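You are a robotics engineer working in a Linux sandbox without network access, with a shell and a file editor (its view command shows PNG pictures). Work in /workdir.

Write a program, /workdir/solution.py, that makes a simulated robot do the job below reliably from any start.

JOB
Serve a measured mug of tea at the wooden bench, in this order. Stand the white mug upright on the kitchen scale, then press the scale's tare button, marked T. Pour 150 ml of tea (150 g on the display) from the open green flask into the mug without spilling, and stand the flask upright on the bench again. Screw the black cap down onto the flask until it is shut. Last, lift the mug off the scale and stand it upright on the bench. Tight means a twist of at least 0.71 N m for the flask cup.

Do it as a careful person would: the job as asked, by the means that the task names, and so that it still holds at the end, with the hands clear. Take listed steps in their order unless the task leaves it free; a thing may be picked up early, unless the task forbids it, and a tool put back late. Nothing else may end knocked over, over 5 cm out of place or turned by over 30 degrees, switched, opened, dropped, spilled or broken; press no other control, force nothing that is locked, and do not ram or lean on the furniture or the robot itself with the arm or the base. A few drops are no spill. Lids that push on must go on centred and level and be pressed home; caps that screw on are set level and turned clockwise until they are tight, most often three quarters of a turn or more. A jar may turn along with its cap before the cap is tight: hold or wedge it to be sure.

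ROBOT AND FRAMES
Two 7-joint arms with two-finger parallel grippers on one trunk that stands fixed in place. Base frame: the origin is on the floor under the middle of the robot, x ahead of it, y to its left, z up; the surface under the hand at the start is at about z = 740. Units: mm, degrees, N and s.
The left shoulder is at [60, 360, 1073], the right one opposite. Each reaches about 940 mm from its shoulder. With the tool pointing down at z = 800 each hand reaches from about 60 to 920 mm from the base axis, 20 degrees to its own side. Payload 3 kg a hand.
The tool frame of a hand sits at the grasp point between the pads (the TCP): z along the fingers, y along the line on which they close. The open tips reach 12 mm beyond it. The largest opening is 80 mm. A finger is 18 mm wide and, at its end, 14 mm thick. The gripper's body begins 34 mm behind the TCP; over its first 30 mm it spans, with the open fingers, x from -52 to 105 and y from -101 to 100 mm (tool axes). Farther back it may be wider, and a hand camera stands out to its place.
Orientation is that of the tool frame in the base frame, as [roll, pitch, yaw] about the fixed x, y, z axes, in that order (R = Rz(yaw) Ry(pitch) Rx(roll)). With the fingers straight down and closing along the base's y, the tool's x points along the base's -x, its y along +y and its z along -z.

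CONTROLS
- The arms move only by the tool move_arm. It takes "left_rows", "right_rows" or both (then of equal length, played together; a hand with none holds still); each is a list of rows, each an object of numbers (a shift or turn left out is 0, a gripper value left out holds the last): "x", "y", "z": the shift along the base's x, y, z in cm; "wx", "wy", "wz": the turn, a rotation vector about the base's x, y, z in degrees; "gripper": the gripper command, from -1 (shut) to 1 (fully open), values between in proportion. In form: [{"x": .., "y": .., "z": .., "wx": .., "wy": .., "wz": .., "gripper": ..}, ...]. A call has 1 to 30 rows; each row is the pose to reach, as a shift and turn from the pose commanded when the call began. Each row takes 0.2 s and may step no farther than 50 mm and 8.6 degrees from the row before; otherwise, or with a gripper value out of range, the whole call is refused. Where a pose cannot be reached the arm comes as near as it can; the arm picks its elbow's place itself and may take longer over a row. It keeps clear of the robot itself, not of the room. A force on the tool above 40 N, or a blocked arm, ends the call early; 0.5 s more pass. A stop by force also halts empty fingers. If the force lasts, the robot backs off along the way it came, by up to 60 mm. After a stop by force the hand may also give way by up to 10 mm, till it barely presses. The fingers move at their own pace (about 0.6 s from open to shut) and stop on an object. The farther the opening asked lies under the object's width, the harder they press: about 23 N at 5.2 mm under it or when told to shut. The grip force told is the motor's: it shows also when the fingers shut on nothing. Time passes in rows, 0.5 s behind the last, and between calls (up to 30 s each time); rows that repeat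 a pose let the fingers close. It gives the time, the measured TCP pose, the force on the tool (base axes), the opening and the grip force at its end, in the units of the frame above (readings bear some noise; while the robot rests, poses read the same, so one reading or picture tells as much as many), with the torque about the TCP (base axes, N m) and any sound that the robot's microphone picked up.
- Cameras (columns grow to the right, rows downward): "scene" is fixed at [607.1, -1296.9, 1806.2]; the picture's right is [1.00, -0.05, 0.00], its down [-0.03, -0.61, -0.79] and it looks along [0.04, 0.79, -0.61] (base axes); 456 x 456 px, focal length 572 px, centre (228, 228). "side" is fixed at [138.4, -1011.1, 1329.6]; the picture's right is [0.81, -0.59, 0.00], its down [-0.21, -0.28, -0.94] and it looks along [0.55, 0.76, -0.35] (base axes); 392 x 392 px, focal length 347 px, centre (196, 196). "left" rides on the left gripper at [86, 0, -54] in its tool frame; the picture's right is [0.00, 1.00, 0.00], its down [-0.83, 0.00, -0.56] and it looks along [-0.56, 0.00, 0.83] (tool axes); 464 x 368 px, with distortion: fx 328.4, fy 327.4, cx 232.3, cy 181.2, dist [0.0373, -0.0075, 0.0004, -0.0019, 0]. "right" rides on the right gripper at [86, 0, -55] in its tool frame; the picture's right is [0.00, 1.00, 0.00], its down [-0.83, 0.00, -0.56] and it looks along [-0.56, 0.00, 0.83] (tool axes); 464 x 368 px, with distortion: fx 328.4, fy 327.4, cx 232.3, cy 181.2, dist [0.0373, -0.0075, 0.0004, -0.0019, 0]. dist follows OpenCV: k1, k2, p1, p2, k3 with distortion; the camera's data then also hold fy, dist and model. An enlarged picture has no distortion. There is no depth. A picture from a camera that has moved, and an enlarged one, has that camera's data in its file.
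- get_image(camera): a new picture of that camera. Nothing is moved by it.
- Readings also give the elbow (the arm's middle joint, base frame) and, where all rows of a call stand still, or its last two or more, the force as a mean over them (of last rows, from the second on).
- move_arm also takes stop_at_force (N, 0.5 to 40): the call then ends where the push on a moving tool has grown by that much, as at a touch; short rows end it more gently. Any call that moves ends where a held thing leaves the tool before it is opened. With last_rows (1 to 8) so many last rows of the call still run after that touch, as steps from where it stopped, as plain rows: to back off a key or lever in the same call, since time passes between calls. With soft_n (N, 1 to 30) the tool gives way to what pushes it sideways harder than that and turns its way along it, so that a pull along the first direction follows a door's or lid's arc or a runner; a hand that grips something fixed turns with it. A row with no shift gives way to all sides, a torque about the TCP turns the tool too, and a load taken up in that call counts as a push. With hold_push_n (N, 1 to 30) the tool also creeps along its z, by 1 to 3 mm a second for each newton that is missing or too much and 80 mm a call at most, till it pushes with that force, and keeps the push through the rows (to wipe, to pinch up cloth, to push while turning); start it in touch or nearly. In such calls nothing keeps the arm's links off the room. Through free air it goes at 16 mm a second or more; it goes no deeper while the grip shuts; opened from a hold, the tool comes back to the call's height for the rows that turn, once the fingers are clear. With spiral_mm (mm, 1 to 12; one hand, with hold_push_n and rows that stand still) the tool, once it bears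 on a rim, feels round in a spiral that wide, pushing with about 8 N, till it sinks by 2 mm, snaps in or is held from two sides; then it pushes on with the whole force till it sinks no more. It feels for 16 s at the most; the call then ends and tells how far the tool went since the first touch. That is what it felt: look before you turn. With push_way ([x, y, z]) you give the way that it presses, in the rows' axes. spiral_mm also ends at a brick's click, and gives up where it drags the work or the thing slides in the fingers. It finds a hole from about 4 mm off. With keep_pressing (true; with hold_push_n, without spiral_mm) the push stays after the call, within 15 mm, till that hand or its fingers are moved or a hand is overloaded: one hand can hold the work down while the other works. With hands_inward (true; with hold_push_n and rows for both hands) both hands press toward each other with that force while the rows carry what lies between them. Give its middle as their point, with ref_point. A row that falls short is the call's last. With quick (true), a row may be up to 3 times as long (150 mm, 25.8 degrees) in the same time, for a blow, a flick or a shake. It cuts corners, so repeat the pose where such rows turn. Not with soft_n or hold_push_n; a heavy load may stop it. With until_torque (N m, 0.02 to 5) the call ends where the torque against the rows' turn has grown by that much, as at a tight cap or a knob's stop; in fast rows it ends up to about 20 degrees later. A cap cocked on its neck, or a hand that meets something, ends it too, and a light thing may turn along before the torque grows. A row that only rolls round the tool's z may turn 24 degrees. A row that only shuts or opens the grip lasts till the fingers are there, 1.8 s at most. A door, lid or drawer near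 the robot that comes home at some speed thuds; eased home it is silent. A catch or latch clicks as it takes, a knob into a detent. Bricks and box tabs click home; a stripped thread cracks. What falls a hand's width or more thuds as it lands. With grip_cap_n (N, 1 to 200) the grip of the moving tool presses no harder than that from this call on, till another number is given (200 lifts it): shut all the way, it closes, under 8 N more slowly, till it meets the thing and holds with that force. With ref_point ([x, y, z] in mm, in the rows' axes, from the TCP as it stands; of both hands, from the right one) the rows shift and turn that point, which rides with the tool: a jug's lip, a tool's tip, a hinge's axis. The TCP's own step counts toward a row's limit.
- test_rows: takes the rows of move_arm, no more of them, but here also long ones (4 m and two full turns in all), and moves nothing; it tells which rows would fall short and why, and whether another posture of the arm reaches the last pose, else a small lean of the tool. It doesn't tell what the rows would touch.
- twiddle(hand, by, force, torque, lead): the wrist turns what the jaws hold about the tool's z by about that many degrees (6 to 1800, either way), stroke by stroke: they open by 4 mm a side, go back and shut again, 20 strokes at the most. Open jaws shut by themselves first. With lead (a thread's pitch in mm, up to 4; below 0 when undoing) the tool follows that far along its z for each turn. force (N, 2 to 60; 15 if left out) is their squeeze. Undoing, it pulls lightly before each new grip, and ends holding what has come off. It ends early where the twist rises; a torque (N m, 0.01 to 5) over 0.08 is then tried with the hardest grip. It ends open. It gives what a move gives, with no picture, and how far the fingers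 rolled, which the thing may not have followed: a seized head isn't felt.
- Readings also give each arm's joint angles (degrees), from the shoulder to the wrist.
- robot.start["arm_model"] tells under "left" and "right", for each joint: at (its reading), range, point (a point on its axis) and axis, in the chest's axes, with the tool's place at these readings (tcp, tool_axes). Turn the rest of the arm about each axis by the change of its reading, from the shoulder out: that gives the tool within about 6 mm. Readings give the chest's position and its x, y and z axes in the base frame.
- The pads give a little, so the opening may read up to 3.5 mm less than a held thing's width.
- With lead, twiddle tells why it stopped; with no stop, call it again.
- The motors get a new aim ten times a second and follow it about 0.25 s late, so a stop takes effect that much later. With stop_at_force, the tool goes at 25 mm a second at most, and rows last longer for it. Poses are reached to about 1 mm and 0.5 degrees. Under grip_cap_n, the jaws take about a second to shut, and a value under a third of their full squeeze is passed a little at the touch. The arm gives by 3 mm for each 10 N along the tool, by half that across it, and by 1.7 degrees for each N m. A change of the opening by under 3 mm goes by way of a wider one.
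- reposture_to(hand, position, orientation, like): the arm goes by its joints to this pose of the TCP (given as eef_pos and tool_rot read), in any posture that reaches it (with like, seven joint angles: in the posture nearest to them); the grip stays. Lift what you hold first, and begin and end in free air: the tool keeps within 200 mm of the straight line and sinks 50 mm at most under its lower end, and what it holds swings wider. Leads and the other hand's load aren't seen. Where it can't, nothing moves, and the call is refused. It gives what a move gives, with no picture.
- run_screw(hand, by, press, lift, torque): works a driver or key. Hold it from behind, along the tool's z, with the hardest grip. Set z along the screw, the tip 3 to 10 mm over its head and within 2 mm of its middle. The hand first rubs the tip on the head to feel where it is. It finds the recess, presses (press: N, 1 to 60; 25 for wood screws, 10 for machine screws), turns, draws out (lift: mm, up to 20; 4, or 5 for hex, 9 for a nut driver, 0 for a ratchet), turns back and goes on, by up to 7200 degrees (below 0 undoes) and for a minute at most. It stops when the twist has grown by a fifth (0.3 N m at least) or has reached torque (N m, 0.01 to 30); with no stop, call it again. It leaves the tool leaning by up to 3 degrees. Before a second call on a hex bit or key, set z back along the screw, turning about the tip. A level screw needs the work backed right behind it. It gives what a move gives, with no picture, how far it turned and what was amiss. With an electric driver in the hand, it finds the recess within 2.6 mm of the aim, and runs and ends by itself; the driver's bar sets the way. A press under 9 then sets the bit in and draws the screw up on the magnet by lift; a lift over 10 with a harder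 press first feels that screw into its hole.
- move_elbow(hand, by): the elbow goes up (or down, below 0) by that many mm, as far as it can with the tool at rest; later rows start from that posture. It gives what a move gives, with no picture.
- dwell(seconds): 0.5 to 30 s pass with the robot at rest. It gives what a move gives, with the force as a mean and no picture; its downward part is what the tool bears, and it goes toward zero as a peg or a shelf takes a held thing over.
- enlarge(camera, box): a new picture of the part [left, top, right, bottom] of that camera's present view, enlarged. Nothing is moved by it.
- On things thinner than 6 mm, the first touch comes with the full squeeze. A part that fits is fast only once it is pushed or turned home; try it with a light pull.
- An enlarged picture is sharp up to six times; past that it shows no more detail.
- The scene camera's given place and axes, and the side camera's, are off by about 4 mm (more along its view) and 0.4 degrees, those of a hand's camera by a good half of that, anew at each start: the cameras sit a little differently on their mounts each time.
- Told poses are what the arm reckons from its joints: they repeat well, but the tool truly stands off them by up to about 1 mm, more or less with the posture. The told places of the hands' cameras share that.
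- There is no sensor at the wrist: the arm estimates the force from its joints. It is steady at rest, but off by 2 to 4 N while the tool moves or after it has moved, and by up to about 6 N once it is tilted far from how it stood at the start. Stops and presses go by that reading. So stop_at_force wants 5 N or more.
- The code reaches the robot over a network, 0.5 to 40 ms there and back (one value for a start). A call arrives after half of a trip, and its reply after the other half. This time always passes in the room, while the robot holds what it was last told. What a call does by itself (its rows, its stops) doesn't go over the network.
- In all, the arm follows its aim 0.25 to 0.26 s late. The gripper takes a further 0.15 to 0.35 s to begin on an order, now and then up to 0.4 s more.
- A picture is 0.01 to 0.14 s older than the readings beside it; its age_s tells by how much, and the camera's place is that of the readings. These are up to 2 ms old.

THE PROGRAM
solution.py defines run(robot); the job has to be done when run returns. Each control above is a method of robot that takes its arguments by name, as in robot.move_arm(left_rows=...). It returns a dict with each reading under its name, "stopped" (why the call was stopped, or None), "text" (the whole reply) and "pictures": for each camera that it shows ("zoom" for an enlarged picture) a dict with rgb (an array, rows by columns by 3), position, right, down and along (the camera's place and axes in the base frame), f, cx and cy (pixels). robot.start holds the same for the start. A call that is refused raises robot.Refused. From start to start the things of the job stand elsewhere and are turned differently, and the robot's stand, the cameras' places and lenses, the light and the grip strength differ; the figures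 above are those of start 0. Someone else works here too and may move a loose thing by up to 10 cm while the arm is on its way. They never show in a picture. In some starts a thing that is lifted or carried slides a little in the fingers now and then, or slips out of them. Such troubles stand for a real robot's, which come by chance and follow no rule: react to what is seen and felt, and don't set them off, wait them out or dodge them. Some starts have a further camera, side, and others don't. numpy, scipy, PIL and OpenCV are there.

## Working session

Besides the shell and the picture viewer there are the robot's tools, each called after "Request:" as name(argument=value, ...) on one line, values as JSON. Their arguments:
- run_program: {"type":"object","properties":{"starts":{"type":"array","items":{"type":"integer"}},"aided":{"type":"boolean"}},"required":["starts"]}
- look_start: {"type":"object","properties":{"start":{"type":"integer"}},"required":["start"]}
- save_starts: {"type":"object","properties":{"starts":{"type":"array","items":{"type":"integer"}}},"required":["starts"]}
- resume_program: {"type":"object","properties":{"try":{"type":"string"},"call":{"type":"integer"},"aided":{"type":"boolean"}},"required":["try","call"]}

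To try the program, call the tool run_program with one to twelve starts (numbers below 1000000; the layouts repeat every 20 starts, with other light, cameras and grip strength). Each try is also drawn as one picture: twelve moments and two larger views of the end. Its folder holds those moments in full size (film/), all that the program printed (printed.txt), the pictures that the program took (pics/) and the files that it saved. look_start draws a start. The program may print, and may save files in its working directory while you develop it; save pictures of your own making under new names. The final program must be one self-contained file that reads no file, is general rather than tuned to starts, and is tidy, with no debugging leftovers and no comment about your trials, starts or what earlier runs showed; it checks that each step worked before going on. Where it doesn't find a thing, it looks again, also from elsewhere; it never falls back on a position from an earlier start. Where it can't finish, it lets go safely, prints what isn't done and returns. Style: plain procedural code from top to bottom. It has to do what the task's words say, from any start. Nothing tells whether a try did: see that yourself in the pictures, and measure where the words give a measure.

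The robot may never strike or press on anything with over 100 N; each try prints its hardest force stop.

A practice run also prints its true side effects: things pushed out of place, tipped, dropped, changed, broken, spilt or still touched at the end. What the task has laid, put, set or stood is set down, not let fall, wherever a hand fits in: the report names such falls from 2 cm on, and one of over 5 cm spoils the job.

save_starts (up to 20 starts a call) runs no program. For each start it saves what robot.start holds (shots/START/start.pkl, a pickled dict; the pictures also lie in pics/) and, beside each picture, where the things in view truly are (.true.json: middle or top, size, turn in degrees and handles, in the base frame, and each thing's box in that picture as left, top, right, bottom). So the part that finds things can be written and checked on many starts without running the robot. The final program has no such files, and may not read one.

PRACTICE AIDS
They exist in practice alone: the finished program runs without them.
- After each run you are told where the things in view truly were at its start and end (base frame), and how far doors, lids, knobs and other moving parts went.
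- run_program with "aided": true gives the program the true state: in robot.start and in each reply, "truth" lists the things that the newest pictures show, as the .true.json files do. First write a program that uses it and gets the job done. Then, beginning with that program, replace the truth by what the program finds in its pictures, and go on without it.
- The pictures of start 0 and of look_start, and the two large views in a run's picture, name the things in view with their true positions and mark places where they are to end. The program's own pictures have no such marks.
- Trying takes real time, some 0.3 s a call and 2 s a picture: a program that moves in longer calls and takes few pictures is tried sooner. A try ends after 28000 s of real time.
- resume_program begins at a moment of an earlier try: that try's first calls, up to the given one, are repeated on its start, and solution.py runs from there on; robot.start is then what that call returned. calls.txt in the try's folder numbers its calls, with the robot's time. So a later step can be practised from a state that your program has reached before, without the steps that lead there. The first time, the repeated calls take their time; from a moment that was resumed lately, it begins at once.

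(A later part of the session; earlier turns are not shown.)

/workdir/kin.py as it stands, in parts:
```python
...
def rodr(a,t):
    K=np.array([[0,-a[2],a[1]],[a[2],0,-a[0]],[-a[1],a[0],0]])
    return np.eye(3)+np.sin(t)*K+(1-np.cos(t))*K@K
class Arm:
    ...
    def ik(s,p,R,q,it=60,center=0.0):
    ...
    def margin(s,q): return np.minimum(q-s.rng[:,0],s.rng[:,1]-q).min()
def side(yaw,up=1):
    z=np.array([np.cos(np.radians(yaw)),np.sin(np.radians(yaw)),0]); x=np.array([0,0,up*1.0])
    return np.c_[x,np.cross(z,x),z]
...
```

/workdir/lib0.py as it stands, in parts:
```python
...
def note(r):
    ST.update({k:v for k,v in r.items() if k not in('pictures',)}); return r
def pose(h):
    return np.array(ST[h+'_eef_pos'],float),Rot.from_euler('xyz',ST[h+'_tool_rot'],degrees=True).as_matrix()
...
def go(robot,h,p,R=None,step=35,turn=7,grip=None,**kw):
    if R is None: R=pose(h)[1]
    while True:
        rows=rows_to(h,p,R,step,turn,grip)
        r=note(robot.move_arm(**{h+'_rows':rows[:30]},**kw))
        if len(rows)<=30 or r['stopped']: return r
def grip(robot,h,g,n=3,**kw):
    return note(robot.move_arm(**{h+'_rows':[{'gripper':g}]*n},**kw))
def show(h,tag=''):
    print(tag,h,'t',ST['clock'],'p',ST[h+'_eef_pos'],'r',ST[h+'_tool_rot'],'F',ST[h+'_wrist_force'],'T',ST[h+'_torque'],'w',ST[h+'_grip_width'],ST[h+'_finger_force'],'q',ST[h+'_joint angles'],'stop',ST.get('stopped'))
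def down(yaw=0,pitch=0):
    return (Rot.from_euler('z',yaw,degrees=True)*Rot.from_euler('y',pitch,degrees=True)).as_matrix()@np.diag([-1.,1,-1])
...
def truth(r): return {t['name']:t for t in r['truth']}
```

```bash
cd /workdir/runs/002_start0; ls . pics; cat calls.txt | cut -c1-220; sed -n 2,200p printed.txt | grep -v '^right_\|^left_\|^chest' | cut -c1-700
```

```text
.:
calls.txt
film
film.png
pics
printed.txt
solution.py

pics:
000_left.json
000_left.png
000_right.json
000_right.png
000_scene.json
000_scene.png
000_side.json
000_side.png
003_left.json
003_left.png
004_right.json
004_right.png
007_right.json
007_right.png
008_zoom.json
008_zoom.png
009_zoom.json
009_zoom.png
010_zoom.json
010_zoom.png
011_zoom.json
011_zoom.png
012_zoom.json
012_zoom.png
013_zoom.json
013_zoom.png
014_zoom.json
014_zoom.png
017_left.json
017_left.png
1 1.9 s move_arm
2 4.0 s move_arm
3 4.0 s get_image
4 4.0 s get_image
5 6.9 s move_arm
6 6.9 s get_image
7 6.9 s enlarge
8 6.9 s enlarge
9 6.9 s enlarge
10 6.9 s enlarge
11 7.0 s enlarge
12 7.0 s enlarge
13 7.0 s enlarge
14 7.0 s test_rows
15 7.8 s move_arm
16 7.8 s get_image
17 8.8 s dwell
4.267895936965942 dict_keys(['stopped', 'text', 'clock', 'left_eef_pos', 'left_tool_rot', 'left_wrist_force', 'left_torque', 'left_grip_width', 'left_finger_force', 'left_joint angles', 'left_elbow', 'left hand out of reach, approached as far as the arm can', 'right_eef_pos', 'right_tool_rot', 'right_wrist_force', 'right_torque', 'right_grip_width', 'right_finger_force', 'right_joint angles', 'right_elbow', "left joints allow a turn about the tool's z of", 'chest position', 'chest axes', 'truth', 'pictures']) dict_keys([])
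clock: 1.9
left hand out of reach, approached as far as the arm can: row 5 (row 5: the arm is stretched; short by 7.0 mm and 1.0 degrees)
left joints allow a turn about the tool's z of: [230.0, -110.0]
dict_keys(['stopped', 'text', 'taken', 'truth', 'pictures']) taken
1.02 times; it has an f, cx and cy of its own {'position': array([ 640.2, -100.4, 1011.4]), 'right': array([-0.0052,  1.    , -0.0022]), 'down': array([0.971 , 0.0056, 0.2387]), 'along': array([ 2.387e-01, -9.000e-04, -9.710e-01]), 'f': 333.7, 'cx': 231.3, 'cy': 183.4, 'age_s': 0.048, 'rgb': (374, 464, 3)}
1.02 times; it has an f, cx and cy of its own {'position': array([ 640.2, -100.4, 1011.3]), 'right': array([-0.0052,  1.    , -0.0022]), 'down': array([0.971 , 0.0056, 0.2387]), 'along': array([ 2.387e-01, -9.000e-04, -9.710e-01]), 'f': 333.7, 'cx': 231.3, 'cy': 184.1, 'age_s': 0.034, 'rgb': (374, 464, 3)}
{'stopped': None, 'text': 'left hand would fall short: row 1, 2 (row 1: the arm is stretched; short by 97.0 mm and 0.0 degrees; no clear posture reaches the last pose from here)', 'left hand would fall short': 'row 1, 2 (row 1: the arm is stretched; short by 97.0 mm and 0.0 degrees; no clear posture reaches the last pose from here)', 'truth': [{'name': 'mug', 'centre': [518.0, -269.0, 787.0], 'size': [116.0, 78.0, 95.0], 'yaw': -147.0, 'tilt': 0, 'foot_top_z': [740.0, 835.0], 'handles': [[473.0, -298.0, 795.0]]}, {'name': 'kitchen scale pan', 'top': [798.0, -2.0, 758.0], 'size': [146.0, 140.0], 'yaw': -90.0}, {'name': 'kitchen scale tare button', 'centre': [694.0, -57.0, 759.0], 'handles': [
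{'stopped': None, 'text': 'clock: 8.8\nleft_eef_pos: [622.7, 250.7, 1236.0]\nleft_tool_rot: [179.8, -32.5, -179.8]\nleft_wrist_force: [-0.1, 0.8, -0.6]\nleft_mean force: [-0.44, 0.89, -0.89]\nleft_torque: [0.07, 0.04, 0.11]\nleft_grip_width: 80.0\nleft_finger_force: 0.0\nleft_joint angles: [5.6, 43.5, 8.8, 26.4, 2.0, 142.2, 15.2]\nleft_elbow: [333.9, 320.1, 1246.0]\nright_eef_pos: [699.7, -100.0, 929.5]\nright_tool_rot: [-179.9, -20.4, -179.8]\nright_wrist_force: [-0.1, 0.5, 0.9]\nright_mean force: [-0.05, 0.3, 1.11]\nright_torque: [-0.12, -0.04, 0.03]\nright_grip_width: 80.0\nright_finger_force: 0.0\nright_joint angles: [16.1, 47.8, 6.5, 65.2, 2.3, 86.4, 20.5]\nright_elbow: [335.1, -271.0, 
```

```bash
cd /workdir; cat > mont.py <<'E'
import sys
from PIL import Image, ImageDraw
out=sys.argv[1]; cols=int(sys.argv[2]); sc=float(sys.argv[3]); fs=sys.argv[4:]
ims=[Image.open(f).convert('RGB') for f in fs]
ims=[i.resize((int(i.width*sc),int(i.height*sc)),Image.LANCZOS) for i in ims]
w=max(i.width for i in ims);h=max(i.height for i in ims)
M=Image.new('RGB',(w*cols,h*((len(ims)+cols-1)//cols)))
for k,i in enumerate(ims):
    ImageDraw.Draw(i).text((2,2),fs[k][-22:],fill=(255,255,0)); M.paste(i,((k%cols)*w,(k//cols)*h))
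M.save(out)
E
P=runs/002_start0/pics; python3 mont.py pics/m.png 3 1 $P/003_left.png $P/004_right.png $P/007_right.png $P/010_zoom.png $P/011_zoom.png $P/012_zoom.png $P/013_zoom.png $P/014_zoom.png $P/008_zoom.png
```

```text
(no output)
```

View /workdir/pics/m.png

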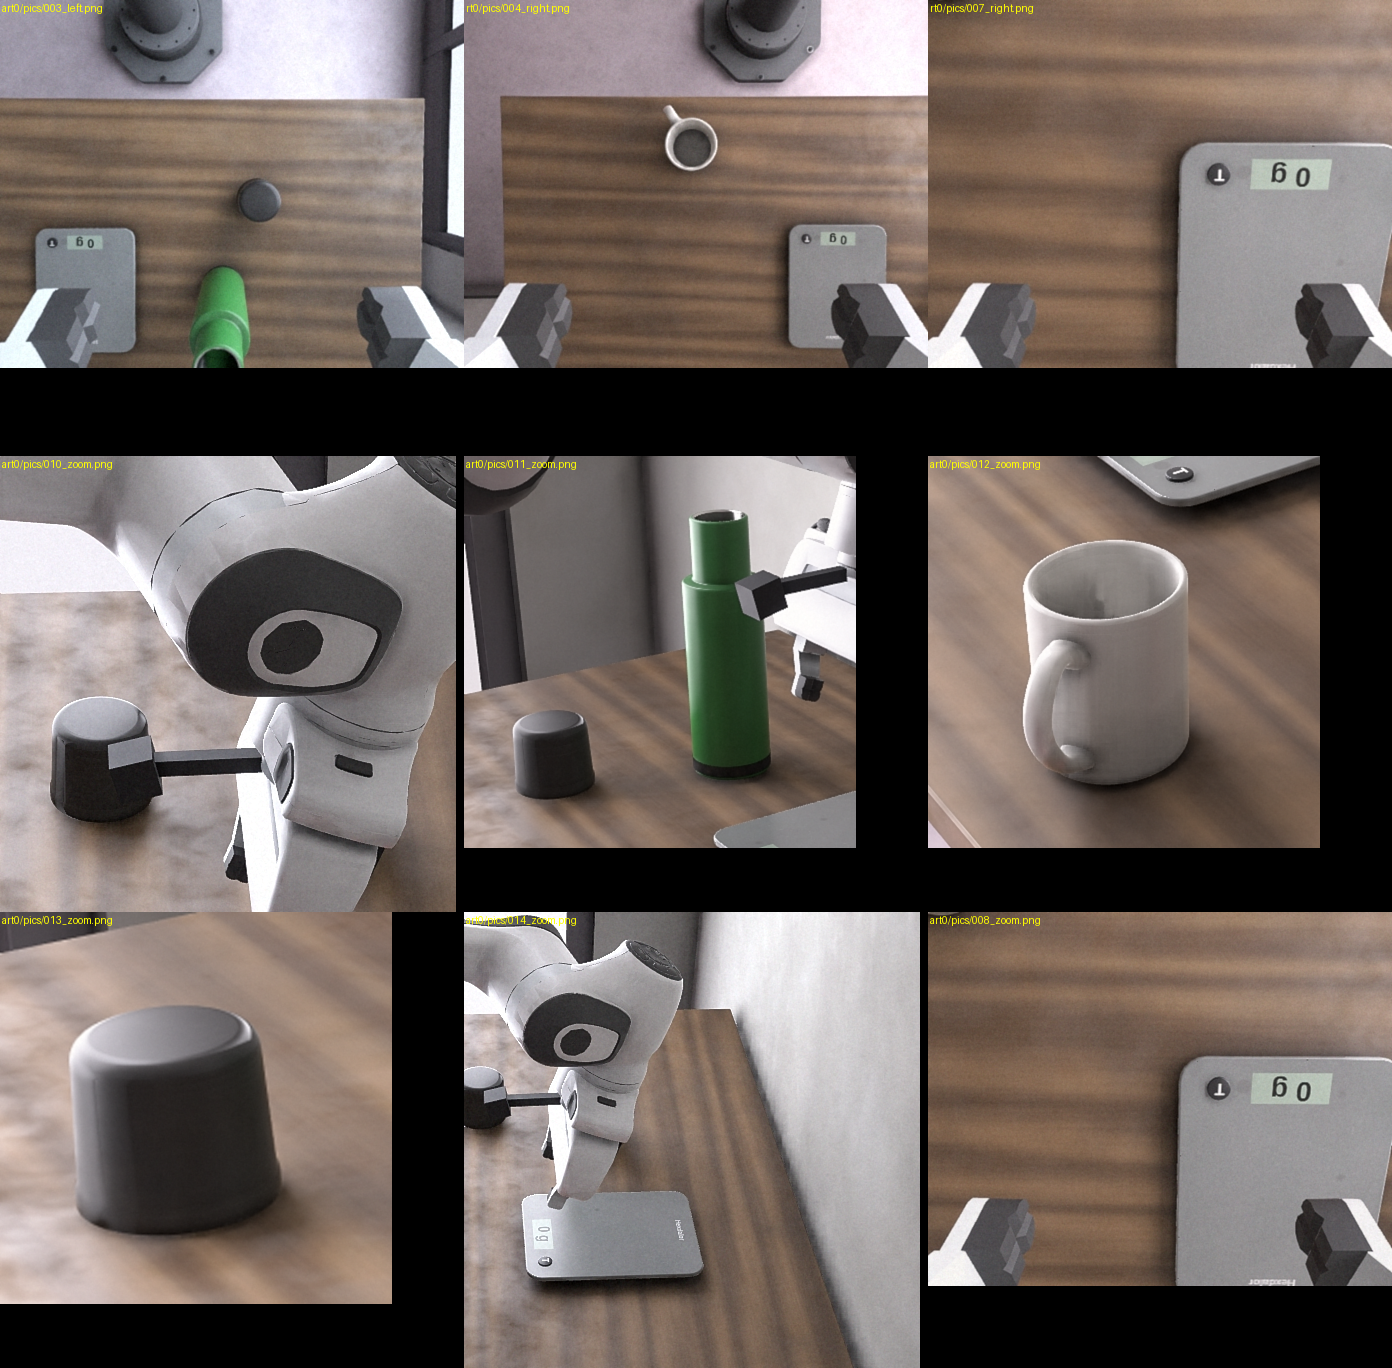

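```bash
cd /workdir; cat > prof.py <<'E'
import numpy as np, json, cv2
from PIL import Image
def load(f):
    c=json.load(open(f+'.json')); c={k:(np.array(v) if isinstance(v,list) else v) for k,v in c.items()}; c['rgb']=np.array(Image.open(f+'.png').convert('RGB')); return c
def proj(c,P):
    d=P-c['position']; z=d@c['along']; x=d@c['right']/z; y=d@c['down']/z
    if 'dist' in c:
        k1,k2,p1,p2,k3=c['dist']; r=x*x+y*y; g=1+k1*r+k2*r*r
        x,y=x*g+2*p1*x*y+p2*(r+2*x*x),y*g+p1*(r+2*y*y)+2*p2*x*y
    return np.stack([c['cx']+c['f']*x,c['cy']+c.get('fy',c['f'])*y],-1)
def ortho(c,xy,W=60,H=280,s=4):
    v=np.r_[xy-c['position'][:2],0]; v/=np.linalg.norm(v); u=np.array([v[1],-v[0],0])
    a,b=np.meshgrid(np.arange(-W*s,W*s+1)/s,H-np.arange(0,(H+20)*s)/s)
    P=np.r_[xy,740]+a[...,None]*u+b[...,None]*np.array([0,0,1.])
    p=(proj(c,P)-0.5).astype(np.float32)
    im=cv2.remap(c['rgb'],p[...,0],p[...,1],cv2.INTER_CUBIC)
    im=(255*(im/255.)**0.6).astype(np.uint8)
    for h in range(0,H,10):
        cv2.line(im,(0,(H-h)*s),(12,(H-h)*s),(255,255,0)); cv2.putText(im,str(h),(14,(H-h)*s+4),0,0.35,(255,255,0))
    return im
if __name__=='__main__':
    P='runs/002_start0/pics/'
    f=ortho(load(P+'011_zoom'),np.array([779,238.]))
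    cp=ortho(load(P+'013_zoom'),np.array([620,300.]),H=100)
    m=ortho(load(P+'012_zoom'),np.array([518,-269.]),H=130)
    g=f.astype(float); 
    for h in range(0,262,6):
        row=g[(280-h)*4]; ok=np.nonzero(row[:,1]-row[:,0]>4)[0]; ok=ok[ok>45]
        if len(ok): print('flask',h,(ok[-1]-ok[0]+1)/4,(ok[-1]+ok[0])/8-60)
    g=cp.astype(float)
    for h in range(0,72,4):
        row=cv2.blur(g,(3,3))[(100-h)*4]; ok=np.nonzero(row[:,0]-row[:,2]<12)[0]; ok=ok[ok>45]
        if len(ok): print('cap',h,(ok[-1]-ok[0]+1)/4,(ok[-1]+ok[0])/8-60)
    g=m.astype(float)
    for h in range(0,100,8):
        row=cv2.blur(g,(3,3))[(130-h)*4]; ok=np.nonzero(row[:,0]-row[:,2]<14)[0]; ok=ok[ok>45]
        if len(ok): print('mug',h,(ok[-1]-ok[0]+1)/4,(ok[-1]+ok[0])/8-60)
    R=np.zeros((1200,962,3),np.uint8); R[:,:481]=f; R[:480,481:]=cp; R[600:1200,481:]=m
    Image.fromarray(R).save('pics/m.png')
E
python3 prof.py | paste - - - -
```

```text
flask 0 45.25 4.5	flask 6 70.0 4.125	flask 12 75.5 3.625	flask 18 75.25 3.5
flask 24 75.25 3.5	flask 30 75.0 3.625	flask 36 75.5 3.375	flask 42 75.75 3.5
flask 48 75.75 3.5	flask 54 75.75 3.5	flask 60 75.5 3.375	flask 66 75.5 3.625
flask 72 75.75 3.75	flask 78 75.25 3.5	flask 84 75.5 3.375	flask 90 75.5 3.375
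flask 96 75.25 3.5	flask 102 75.5 3.625	flask 108 75.5 3.625	flask 114 75.25 3.5
flask 120 75.5 3.375	flask 126 75.5 3.625	flask 132 75.5 3.375	flask 138 76.0 3.625
flask 144 75.0 3.625	flask 150 74.5 2.625	flask 156 57.25 -4.0	flask 162 54.75 -6.0
flask 168 53.5 -6.875	flask 174 51.0 -6.875	flask 180 51.25 -8.25	flask 186 48.5 -7.875
flask 192 60.5 -3.625	flask 198 58.5 2.875	flask 204 53.5 4.125	flask 210 52.5 4.625
flask 216 54.0 3.875	flask 222 52.75 4.5	flask 228 52.5 4.625	flask 234 54.0 3.875
flask 240 52.25 4.75	flask 246 53.75 4.25	flask 252 54.75 3.5	cap 0 72.75 2.75
cap 4 72.75 2.5	cap 8 72.25 2.75	cap 12 71.75 2.75	cap 16 70.75 2.75
cap 20 71.0 2.875	cap 24 70.0 2.625	cap 28 70.0 3.125	cap 32 69.0 2.875
cap 36 68.5 2.875	cap 40 68.25 3.0	cap 44 68.0 2.875	cap 48 68.25 3.25
cap 52 68.25 3.25	cap 56 68.75 3.5	cap 60 67.75 3.75	cap 64 63.75 3.75
cap 68 56.0 3.625	mug 0 61.0 16.875	mug 8 76.5 8.375	mug 16 77.75 6.0
mug 24 78.75 5.5	mug 32 78.75 5.75	mug 40 75.0 5.125	mug 48 70.5 4.875
mug 56 68.5 6.125	mug 64 73.5 8.625	mug 72 71.0 7.125	mug 80 71.25 7.0
mug 88 75.0 8.875	mug 96 79.25 10.5		
```

View /workdir/pics/m.png

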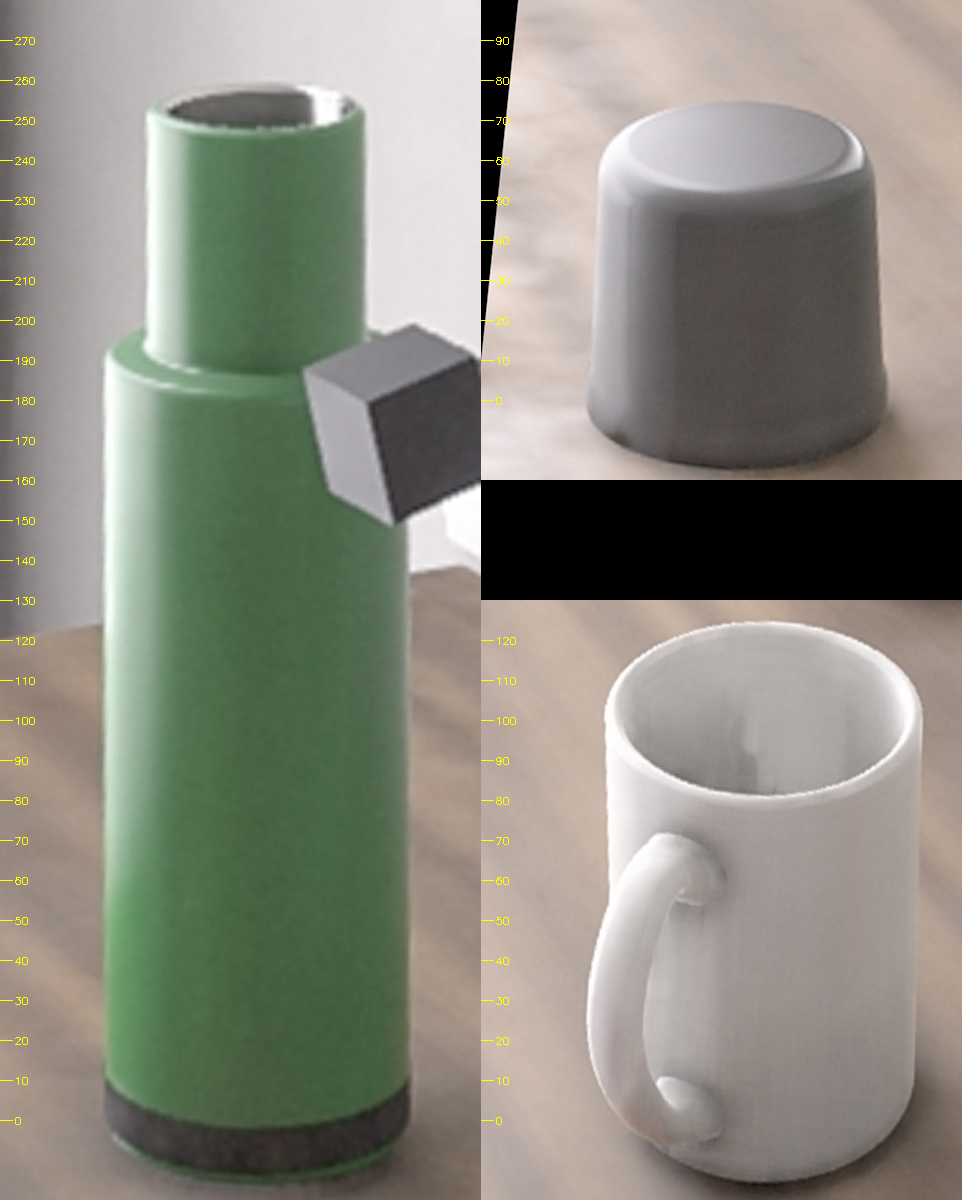

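```bash
cd /workdir
cat > k2.py <<'E'
from kin import *
from multiprocessing import Pool
np.set_printoptions(precision=0,suppress=True,linewidth=200)
a=Arm('left')
def u(d): return np.array([np.cos(np.radians(d)),np.sin(np.radians(d)),0])
def path(m,psi,d,hg=125,up=1):
    R0=side(psi,up); lip=np.array([0,0,253-hg])+5*u(psi)+25*u(d); out=[]
    for th in (30,50,65,80,95):
        r=rodr(np.cross([0,0,1],u(d)),np.radians(th))
        L=np.r_[m,853+np.interp(th,[30,65,90],[130,55,35])]-15*u(d)
        out.append((L-r@lip,r@R0))
    return out
pans=[(607,-100),(667,0),(913,-50),(904,-100),(798,-206),(891,0),(739,-150)]
def job(x):
    psi,d=x; ms=[]; qs=[]
    for m in pans:
        q=np.array([-10,48,15,105,110,70,15.]); mm=99
        for p,R in path(m,psi,d):
            q,ok=a.ik(p,R,q,center=0.15,it=40)
            mm=min(mm,a.margin(q) if ok else -1)
        ms.append(mm); qs.append(q)
    return psi,d,np.array(ms),qs[2]
J=[(psi,psi+s*(90-b)) for s in(1,-1) for psi in(-30,-45,-60,-75,-90) for b in(0,20,40)]
with Pool(2) as p:
    for r in p.map(job,J): print(*r)
E
time python3 k2.py
```

```text
-30 60 [-1. -1. -1. -1. -1.  4. -1.] [ 19.  85.  49.  30. 164.  19.  55.]
-30 40 [-1 -1 -1 -1 -1 -1 -1] [ 20.  68.  33.  52.  90.   5. 119.]
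-30 20 [-1 -1 -1 -1 -1 -1 -1] [ 47.  59. -31.  66.  89.  50. 119.]
-45 45 [-1.  5. 14. -1.  6. 20.  1.] [  7.  85.  66.  44. 125.  13.  82.]
-45 25 [-1.  2. -1. -1. -1. -1. -1.] [ 17.  57.  21.  68.  90.  27. 119.]
-45 5 [-1 -1 -1 -1 -1 -1 -1] [ 43.  60. -36.  63.  89.  68. 119.]
-60 30 [11. 24.  6.  5. 17. 14. 22.] [ -2.  75.  56.  65. 101.  23. 113.]
-60 10 [12.  2. -1. -1. -1. -1. -1.] [ 22.  54.   2.  71.  89.  53. 119.]
-60 -10 [-1 -1 -1 -1 -1 -1 -1] [ 35.  68. -40.  49.  88.  86. 119.]
-75 15 [34. 26. -1. -1.  5. -1. 24.] [ -0.  65.  38.  71.  90.  44. 119.]
-75 -5 [-1 -1 -1 -1 -1 -1 -1] [ 25.  61. -14.  60.  89.  77. 119.]
-75 -25 [-1 -1 -1 -1 -1 -1 -1] [ 23.  76. -32.  29.  79.  99. 119.]
-90 0 [15.  3. -1. -1. -1. -1. -1.] [  9.  63.  14.  65.  89.  70. 119.]
-90 -20 [-1 -1 -1 -1 -1 -1 -1] [ 17.  77. -15.  32.  82.  95. 119.]
-90 -40 [-1 -1 -1 -1 -1 -1 -1] [  2.  75.  33.  30.   9. 101. 119.]
-30 -120 [ 0.  3. -1. -1.  6. -1.  0.] [ 22.  87. -20.  18. 159.  20. -54.]
-30 -100 [-1. -1. -1. -1. -1.  6. -1.] [ 38.  91. -53.  35.  77.  -1.  67.]
-30 -80 [-1. -1. 11.  4. -1. -1. -1.] [ 58.  84. -70.  64.  56.  26. 108.]
-45 -135 [12. 24. -1. -1. -1. -1. 22.] [ 24.  95. -49.  13. 163.  35. -28.]
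-45 -115 [-1. -1. -1. -1.  9. 18. -1.] [22. 89. 12. 17. 30.  3. 39.]
-45 -95 [-1.  7. 21. 11. 19. 31. -1.] [ 44.  78. -51.  53.  50.  18.  89.]
-60 -150 [34. 43. -1. -1. -1. -1. 17.] [ 22.  97. -60.  13. 164.  52. -19.]
-60 -130 [ 4. 22. -1. -1. -1. -1. 27.] [12. 94. 51. 13.  3. 17. 22.]
-60 -110 [17. 28. -1. -1. 25. 25. 29.] [18. 79. -2. 32.  0. 19. 86.]
-75 -165 [39. 36. -1. -1. -1. -1. -1.] [ 21.  97. -55.  13. 162.  67. -16.]
-75 -145 [35. 51. -1. -1. -1. -1. 26.] [ 9. 94. 61. 13.  1. 32.  9.]
-75 -125 [34. 37. -1. -1. -1. -1. 38.] [14. 89. 17. 13. -0. 30. 59.]
-90 -180 [30. 22. -1. -1. -1. -1. -1.] [  5.  98.  87.  13.   2.  69. -14.]
-90 -160 [46. 42. -1. -1. -1. -1. -1.] [ 7. 93. 63. 13.  1. 47.  2.]
-90 -140 [38. 47. -1. -1. -1. -1. 23.] [12. 88. 30. 13. -0. 38. 39.]
real	0m7.171s
user	0m13.237s
sys	0m0.139s
```

```bash
cd /workdir; cat >> lib0.py <<'E'
Z=np.array([0,0,1.])
def u(d): return np.array([np.cos(np.radians(d)),np.sin(np.radians(d)),0])
def rv(a,deg): return Rot.from_rotvec(np.array(a,float)/np.linalg.norm(a)*np.radians(deg)).as_matrix()
def lean(head,tilt): return down(head,-tilt)
def settle(robot,h,p,R,**kw):
    r=go(robot,h,p,R,**kw)
    for k in range(2):
        if np.linalg.norm(pose(h)[0]-p)<0.4: break
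        r=go(robot,h,p,R)
    return r
def tr(r,*names):
    T=truth(r)
    for n in names:
        if n in T: print('    TRUE',n,T[n].get('centre'),'yaw',T[n].get('yaw'),'tilt',T[n].get('tilt'),{k:v for k,v in T[n].items() if k not in('name','centre','yaw','tilt','size','box','handles')})
def extra(r):
    for k,v in r.items():
        if not(k.startswith(('left_','right_','chest')) or k in('text','clock','truth','pictures','stopped')): print('    EXTRA',k,v)
E
cat lib0.py > solution.py; cat >> solution.py <<'E'
def run(robot):
    note(robot.start); T=truth(robot.start)
    h='right'; m=np.array(T['mug']['centre']); pan=np.array(T['kitchen scale pan']['top'])
    R=lean(-12,35); g=np.r_[m[:2],835-12]
    r=go(robot,h,g-150*R[:,2],R); show(h,'pre'); extra(r); robot.get_image(camera=h)
    r=settle(robot,h,g-60*R[:,2],R); show(h,'pre'); robot.get_image(camera=h)
    r=go(robot,h,g,R,step=5,stop_at_force=8); show(h,'in'); extra(r); tr(r,'mug'); robot.get_image(camera=h)
    robot.enlarge(camera='side',box=[100,200,220,320])
    r=grip(robot,h,-1); show(h,'shut'); extra(r); tr(r,'mug')
    r=go(robot,h,g+60*Z,R,step=15); show(h,'lift'); extra(r); tr(r,'mug')
    r=note(robot.dwell(seconds=1)); show(h,'dw'); print(r['right_mean force']); robot.get_image(camera=h)
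    R=lean(25,35); g=pan+[-10,0,95-12]
    r=go(robot,h,g+30*Z,R,step=25); show(h,'over'); extra(r); tr(r,'mug')
    r=go(robot,h,g-5*Z,R,step=4,stop_at_force=6); show(h,'down'); extra(r); tr(r,'mug'); robot.get_image(camera=h)
    r=grip(robot,h,1); show(h,'open'); tr(r,'mug')
    r=go(robot,h,pose(h)[0]-70*R[:,2],R,step=15); show(h,'back'); tr(r,'mug'); robot.get_image(camera=h)
    b=np.array(T['kitchen scale tare button']['handles'][0]); R=lean(25,10)
    r=go(robot,h,b+[-15,-5,120],R,grip=-1); show(h,'btn'); robot.get_image(camera=h)
    r=settle(robot,h,b-25*R[:,2],R); show(h,'btn'); robot.get_image(camera=h)
    r=go(robot,h,b-6*R[:,2],R,step=2,stop_at_force=6); show(h,'press'); extra(r); tr(r,'kitchen scale tare button'); robot.get_image(camera=h)
    r=go(robot,h,b+[-15,-5,120],R,grip=1); show(h,'btn'); robot.get_image(camera=h)
    r=go(robot,h,[650,-300,950],lean(70,20)); show(h,'watch'); robot.get_image(camera=h)
    h='left'; f=np.array(T['vacuum flask']['centre']); R=side(-55); g=np.r_[f[:2],740+125]-5*R[:,2]
    r=go(robot,h,g-120*R[:,2]+150*Z,R); show(h,'flip'); extra(r); robot.get_image(camera=h)
    r=settle(robot,h,g-70*R[:,2],R); show(h,'pre'); extra(r); robot.get_image(camera=h)
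    robot.get_image(camera='scene')
    r=go(robot,h,g,R,step=5,stop_at_force=8); show(h,'in'); extra(r); tr(r,'vacuum flask'); robot.get_image(camera=h)
    r=grip(robot,h,-1); show(h,'shut'); extra(r); tr(r,'vacuum flask')
    r=note(robot.dwell(seconds=1)); print(r['left_mean force'])
    r=go(robot,h,g+40*Z,R,step=10); show(h,'lift'); extra(r); tr(r,'vacuum flask')
    r=note(robot.dwell(seconds=1)); show(h,'dw'); print(r['left_mean force']); robot.get_image(camera=h)
    robot.get_image(camera='scene')
E
```

```text
(no output)
```

Request:
run_program(starts=[0], aided=true)

```text
start 0: the program ran to its end; ended at 48 s after 44 calls; force stops 0; side effects: flask is still touched; picture: runs/003_start0/film.png
truly, at the start (base frame, mm): mug middle [518.0, -269.0, 787.0], turned -147.0 degrees; kitchen scale pan top [798.0, -2.0, 758.0], turned -90.0 degrees; kitchen scale tare button middle [694.0, -57.0, 759.0], slid to -0.0 (shut 0.0, open 2.0); vacuum flask middle [779.0, 238.0, 866.0], turned 141.0 degrees; side bench top [740.0, 0.0, 740.0], turned 90.0 degrees; flask cup middle [620.0, 300.0, 773.0], turned 90.0 degrees
truly, at the end (base frame, mm): mug middle [528.0, -285.0, 787.0], turned -141.0 degrees; kitchen scale pan top [798.0, -2.0, 758.0], turned -90.0 degrees; kitchen scale tare button middle [694.0, -57.0, 759.0], slid to -0.0 (shut 0.0, open 2.0); vacuum flask middle [779.0, 238.0, 906.0], turned 141.0 degrees; side bench top [740.0, 0.0, 740.0], turned 90.0 degrees; flask cup middle [620.0, 300.0, 773.0], turned 90.0 degrees; kitchen scale middle [780.0, -2.0, 749.0], turned -90.0 degrees
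truly, parts that move: kitchen scale tare button slides from 0 (shut) to 2 (open) mm: -0 at the start, -0 to 1.4 on the way, -0 at the end
low a turn about the tool's z of [150.0, -170.0]
    EXTRA heard click
    EXTRA stopped in row 10 (right hand) the force on the tool changed by as much as was asked; the commanded pose now lies on the row's line, as far along as the tool got
    TRUE kitchen scale tare button [694.0, -57.0, 758.0] yaw None tilt None {'moves': 'slides', 'axis': [0.0, 0.0, -1.0], 'now': 1.4, 'shut_open': [0.0, 2.0]}
btn right t 29.5 p [679.0, -62.5, 879.8] r [-179.7, 9.9, -154.9] F [-0.8, 0.5, 1.5] T [-0.06, -0.05, 0.04] w 79.6 0.1 q [-98.8, -66.0, 108.9, 98.4, 73.4, 61.1, -36.5] stop None
watch right t 31.6 p [650.6, -299.4, 950.7] r [180.0, 20.0, -110.0] F [-1.8, -1.3, 0.4] T [0.15, -0.39, -0.01] w 79.6 0.0 q [-110.4, -44.3, 102.5, 117.3, 71.4, 68.3, -111.1] stop None
flip left t 36.3 p [707.9, 340.8, 1014.8] r [68.6, -89.9, 56.5] F [-2.9, 2.2, -3.0] T [-0.45, -0.12, 0.34] w 80.0 0.1 q [-10.1, 22.4, -4.1, 119.2, 107.9, 78.2, 37.1] stop None
    EXTRA left joints allow a turn about the tool's z of [240.0, -80.0]
pre left t 39.2 p [736.0, 299.1, 865.5] r [-124.8, -90.0, -110.5] F [-3.3, 1.5, -4.2] T [-0.25, -0.17, 0.37] w 80.0 0.0 q [-8.8, 43.8, -0.7, 107.9, 113.2, 78.5, 26.0] stop None
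    EXTRA left joints allow a turn about the tool's z of [240.0, -90.0]
in left t 42.6 p [776.1, 242.0, 865.1] r [-68.8, -90.0, -165.9] F [-2.2, 3.0, -3.6] T [-0.18, -0.01, 0.22] w 80.0 0.1 q [-3.7, 47.8, 1.1, 100.0, 117.9, 72.8, 27.7] stop None
    EXTRA left joints allow a turn about the tool's z of [260.0, -90.0]
    TRUE vacuum flask [779.0, 238.0, 866.0] yaw 141.0 tilt 0 {'foot_top_z': [740.0, 993.0]}
shut left t 44.1 p [776.1, 242.3, 865.1] r [-109.2, -90.0, -125.2] F [-2.1, 2.0, -4.3] T [-0.34, -0.22, 0.31] w 73.7 23.0 q [-3.7, 47.8, 1.1, 100.0, 117.9, 72.8, 27.6] stop None
    EXTRA left joints allow a turn about the tool's z of [260.0, -90.0]
    TRUE vacuum flask [779.0, 238.0, 866.0] yaw 141.0 tilt 0 {'foot_top_z': [740.0, 993.0]}
[-2.03, 1.75, -4.45]
lift left t 46.9 p [776.1, 242.1, 904.3] r [169.7, -89.7, -44.8] F [-0.4, 2.0, -11.6] T [-0.19, -0.16, 0.17] w 73.7 22.8 q [-3.8, 42.7, 1.4, 102.5, 116.7, 71.4, 30.3] stop None
    EXTRA left joints allow a turn about the tool's z of [260.0, -90.0]
    TRUE vacuum flask [779.0, 238.0, 906.0] yaw 141.0 tilt 0 {'foot_top_z': [779.0, 1032.0]}
dw left t 48.4 p [776.1, 242.2, 904.1] r [167.0, -89.8, -42.1] F [-1.1, 1.7, -11.3] T [-0.19, -0.17, 0.28] w 73.7 23.2 q [-3.8, 42.7, 1.4, 102.5, 116.7, 71.4, 30.2] stop None
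[-0.92, 1.74, -11.37]
```

```bash
cd /workdir; grep -v "joints allow" runs/003_start0/printed.txt | head -32 | cut -c1-260; P=runs/003_start0/pics; ls $P | grep png | tr '\n' ' '; python3 mont.py pics/m.png 4 0.9 $(ls $P/*.png | grep -v 000_ | head -16)
```

```text
pre right t 4.2 p [433.4, -251.5, 946.5] r [179.7, 35.4, 168.0] F [-2.1, -1.2, -0.2] T [0.06, -0.2, 0.11] w 80.0 0.0 q [-39.7, -48.9, 85.4, 164.5, 89.0, 17.5, -22.1] stop None
pre right t 5.4 p [484.4, -261.9, 871.9] r [-179.8, 34.5, 167.8] F [-2.7, -0.2, -1.3] T [-0.13, -0.33, 0.11] w 80.0 0.1 q [-67.1, -54.0, 106.6, 151.1, 113.9, 20.6, -43.6] stop None
in right t 7.5 p [501.4, -264.8, 847.3] r [-179.9, 34.9, 168.1] F [-1.1, -0.2, 0.9] T [0.05, -0.08, 0.02] w 80.0 0.0 q [-72.4, -59.5, 110.6, 147.4, 120.0, 24.0, -47.1] stop stopped in row 8 (right hand): the force on the tool changed by as much as was asked; t
    EXTRA stopped in row 8 (right hand) the force on the tool changed by as much as was asked; the commanded pose now lies on the row's line, as far along as the tool got
    TRUE mug [519.0, -269.0, 787.0] yaw -147.0 tilt 0 {'foot_top_z': [740.0, 835.0]}
shut right t 9.4 p [500.9, -264.7, 848.8] r [-179.9, 35.0, 168.0] F [-2.4, -0.1, 3.1] T [0.07, -0.18, 0.02] w 0.0 16.3 q [-72.1, -59.3, 110.4, 147.6, 119.8, 23.8, -46.9] stop None
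    TRUE mug [527.0, -285.0, 787.0] yaw -141.0 tilt 0 {'foot_top_z': [740.0, 835.0]}
lift right t 10.5 p [518.4, -269.2, 881.8] r [-179.9, 34.9, 168.0] F [-1.1, -0.6, -2.5] T [-0.06, -0.39, -0.03] w 0.0 16.4 q [-72.3, -55.9, 105.4, 147.2, 111.0, 23.3, -44.0] stop None
    TRUE mug [528.0, -285.0, 787.0] yaw -141.0 tilt 0 {'foot_top_z': [740.0, 835.0]}
dw right t 12.0 p [518.6, -269.2, 881.6] r [-179.9, 35.0, 168.0] F [-0.6, -0.2, -2.4] T [-0.09, -0.36, -0.05] w 0.0 16.8 q [-72.3, -56.0, 105.4, 147.2, 111.2, 23.3, -44.1] stop None
[-0.77, -0.22, -2.41]
over right t 15.7 p [787.5, -2.2, 870.8] r [-179.8, 34.7, -154.7] F [-1.4, -0.3, -0.8] T [0.01, -0.27, -0.02] w 0.0 17.0 q [-109.4, -76.7, 114.4, 79.0, 94.6, 40.3, -41.3] stop None
    TRUE mug [528.0, -285.0, 787.0] yaw -141.0 tilt 0 {'foot_top_z': [740.0, 835.0]}
down right t 18.1 p [788.8, -1.9, 836.2] r [179.6, 35.1, -155.1] F [-0.2, -0.4, -0.7] T [0.02, -0.17, 0.05] w 0.0 17.2 q [-111.0, -79.4, 116.7, 76.7, 97.5, 37.9, -42.6] stop None
    TRUE mug [528.0, -285.0, 787.0] yaw -141.0 tilt 0 {'foot_top_z': [740.0, 835.0]}
open right t 20.2 p [788.9, -1.9, 836.3] r [179.6, 35.1, -155.1] F [-0.5, -0.3, -0.9] T [0.02, -0.18, 0.05] w 80.0 0.1 q [-111.0, -79.4, 116.7, 76.7, 97.5, 37.9, -42.6] stop None
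    TRUE mug [528.0, -285.0, 787.0] yaw -141.0 tilt 0 {'foot_top_z': [740.0, 835.0]}
back right t 21.7 p [751.4, -18.6, 893.4] r [180.0, 35.1, -155.3] F [2.0, -0.7, 0.7] T [0.02, 0.06, 0.07] w 80.0 0.1 q [-102.3, -70.7, 113.2, 91.1, 96.3, 39.6, -46.5] stop None
    TRUE mug [528.0, -285.0, 787.0] yaw -141.0 tilt 0 {'foot_top_z': [740.0, 835.0]}
btn right t 23.1 p [679.6, -62.4, 881.6] r [-179.7, 10.1, -154.8] F [0.1, -0.1, -1.6] T [0.03, -0.02, -0.05] w 0.0 16.2 q [-98.5, -66.5, 108.2, 98.4, 74.1, 61.6, -36.9] stop None
btn right t 25.7 p [690.4, -58.6, 785.6] r [179.9, 10.0, -154.9] F [-1.3, -0.7, -0.3] T [0.01, -0.12, 0.04] w 0.0 16.0 q [-104.4, -73.9, 116.5, 92.6, 80.2, 55.7, -37.9] stop None
press right t 28.2 p [692.4, -58.1, 772.7] r [179.9, 10.0, -155.4] F [-0.8, 1.1, 3.1] T [-0.15, -0.21, 0.06] w 0.0 15.8 q [-105.3, -75.1, 117.5, 91.3, 80.8, 55.0, -37.3] stop stopped in row 10 (right hand): the force on the tool changed by as much as was asked
    EXTRA heard click
    EXTRA stopped in row 10 (right hand) the force on the tool changed by as much as was asked; the commanded pose now lies on the row's line, as far along as the tool got
    TRUE kitchen scale tare button [694.0, -57.0, 758.0] yaw None tilt None {'moves': 'slides', 'axis': [0.0, 0.0, -1.0], 'now': 1.4, 'shut_open': [0.0, 2.0]}
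btn right t 29.5 p [679.0, -62.5, 879.8] r [-179.7, 9.9, -154.9] F [-0.8, 0.5, 1.5] T [-0.06, -0.05, 0.04] w 79.6 0.1 q [-98.8, -66.0, 108.9, 98.4, 73.4, 61.1, -36.5] stop None
watch right t 31.6 p [650.6, -299.4, 950.7] r [180.0, 20.0, -110.0] F [-1.8, -1.3, 0.4] T [0.15, -0.39, -0.01] w 79.6 0.0 q [-110.4, -44.3, 102.5, 117.3, 71.4, 68.3, -111.1] stop None
flip left t 36.3 p [707.9, 340.8, 1014.8] r [68.6, -89.9, 56.5] F [-2.9, 2.2, -3.0] T [-0.45, -0.12, 0.34] w 80.0 0.1 q [-10.1, 22.4, -4.1, 119.2, 107.9, 78.2, 37.1] stop None
pre left t 39.2 p [736.0, 299.1, 865.5] r [-124.8, -90.0, -110.5] F [-3.3, 1.5, -4.2] T [-0.25, -0.17, 0.37] w 80.0 0.0 q [-8.8, 43.8, -0.7, 107.9, 113.2, 78.5, 26.0] stop None
in left t 42.6 p [776.1, 242.0, 865.1] r [-68.8, -90.0, -165.9] F [-2.2, 3.0, -3.6] T [-0.18, -0.01, 0.22] w 80.0 0.1 q [-3.7, 47.8, 1.1, 100.0, 117.9, 72.8, 27.7] stop None
    TRUE vacuum flask [779.0, 238.0, 866.0] yaw 141.0 tilt 0 {'foot_top_z': [740.0, 993.0]}
shut left t 44.1 p [776.1, 242.3, 865.1] r [-109.2, -90.0, -125.2] F [-2.1, 2.0, -4.3] T [-0.34, -0.22, 0.31] w 73.7 23.0 q [-3.7, 47.8, 1.1, 100.0, 117.9, 72.8, 27.6] stop None
000_left.png 000_right.png 000_scene.png 000_side.png 002_right.png 005_right.png 007_right.png 008_zoom.png 013_right.png 017_right.png 021_right.png 023_right.png 027_right.png 030_right.png 032_right.png 034_right.png 037_left.png 041_left.png 042_scene.png 044_left.png 050_left.png 051_scene.png 
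```

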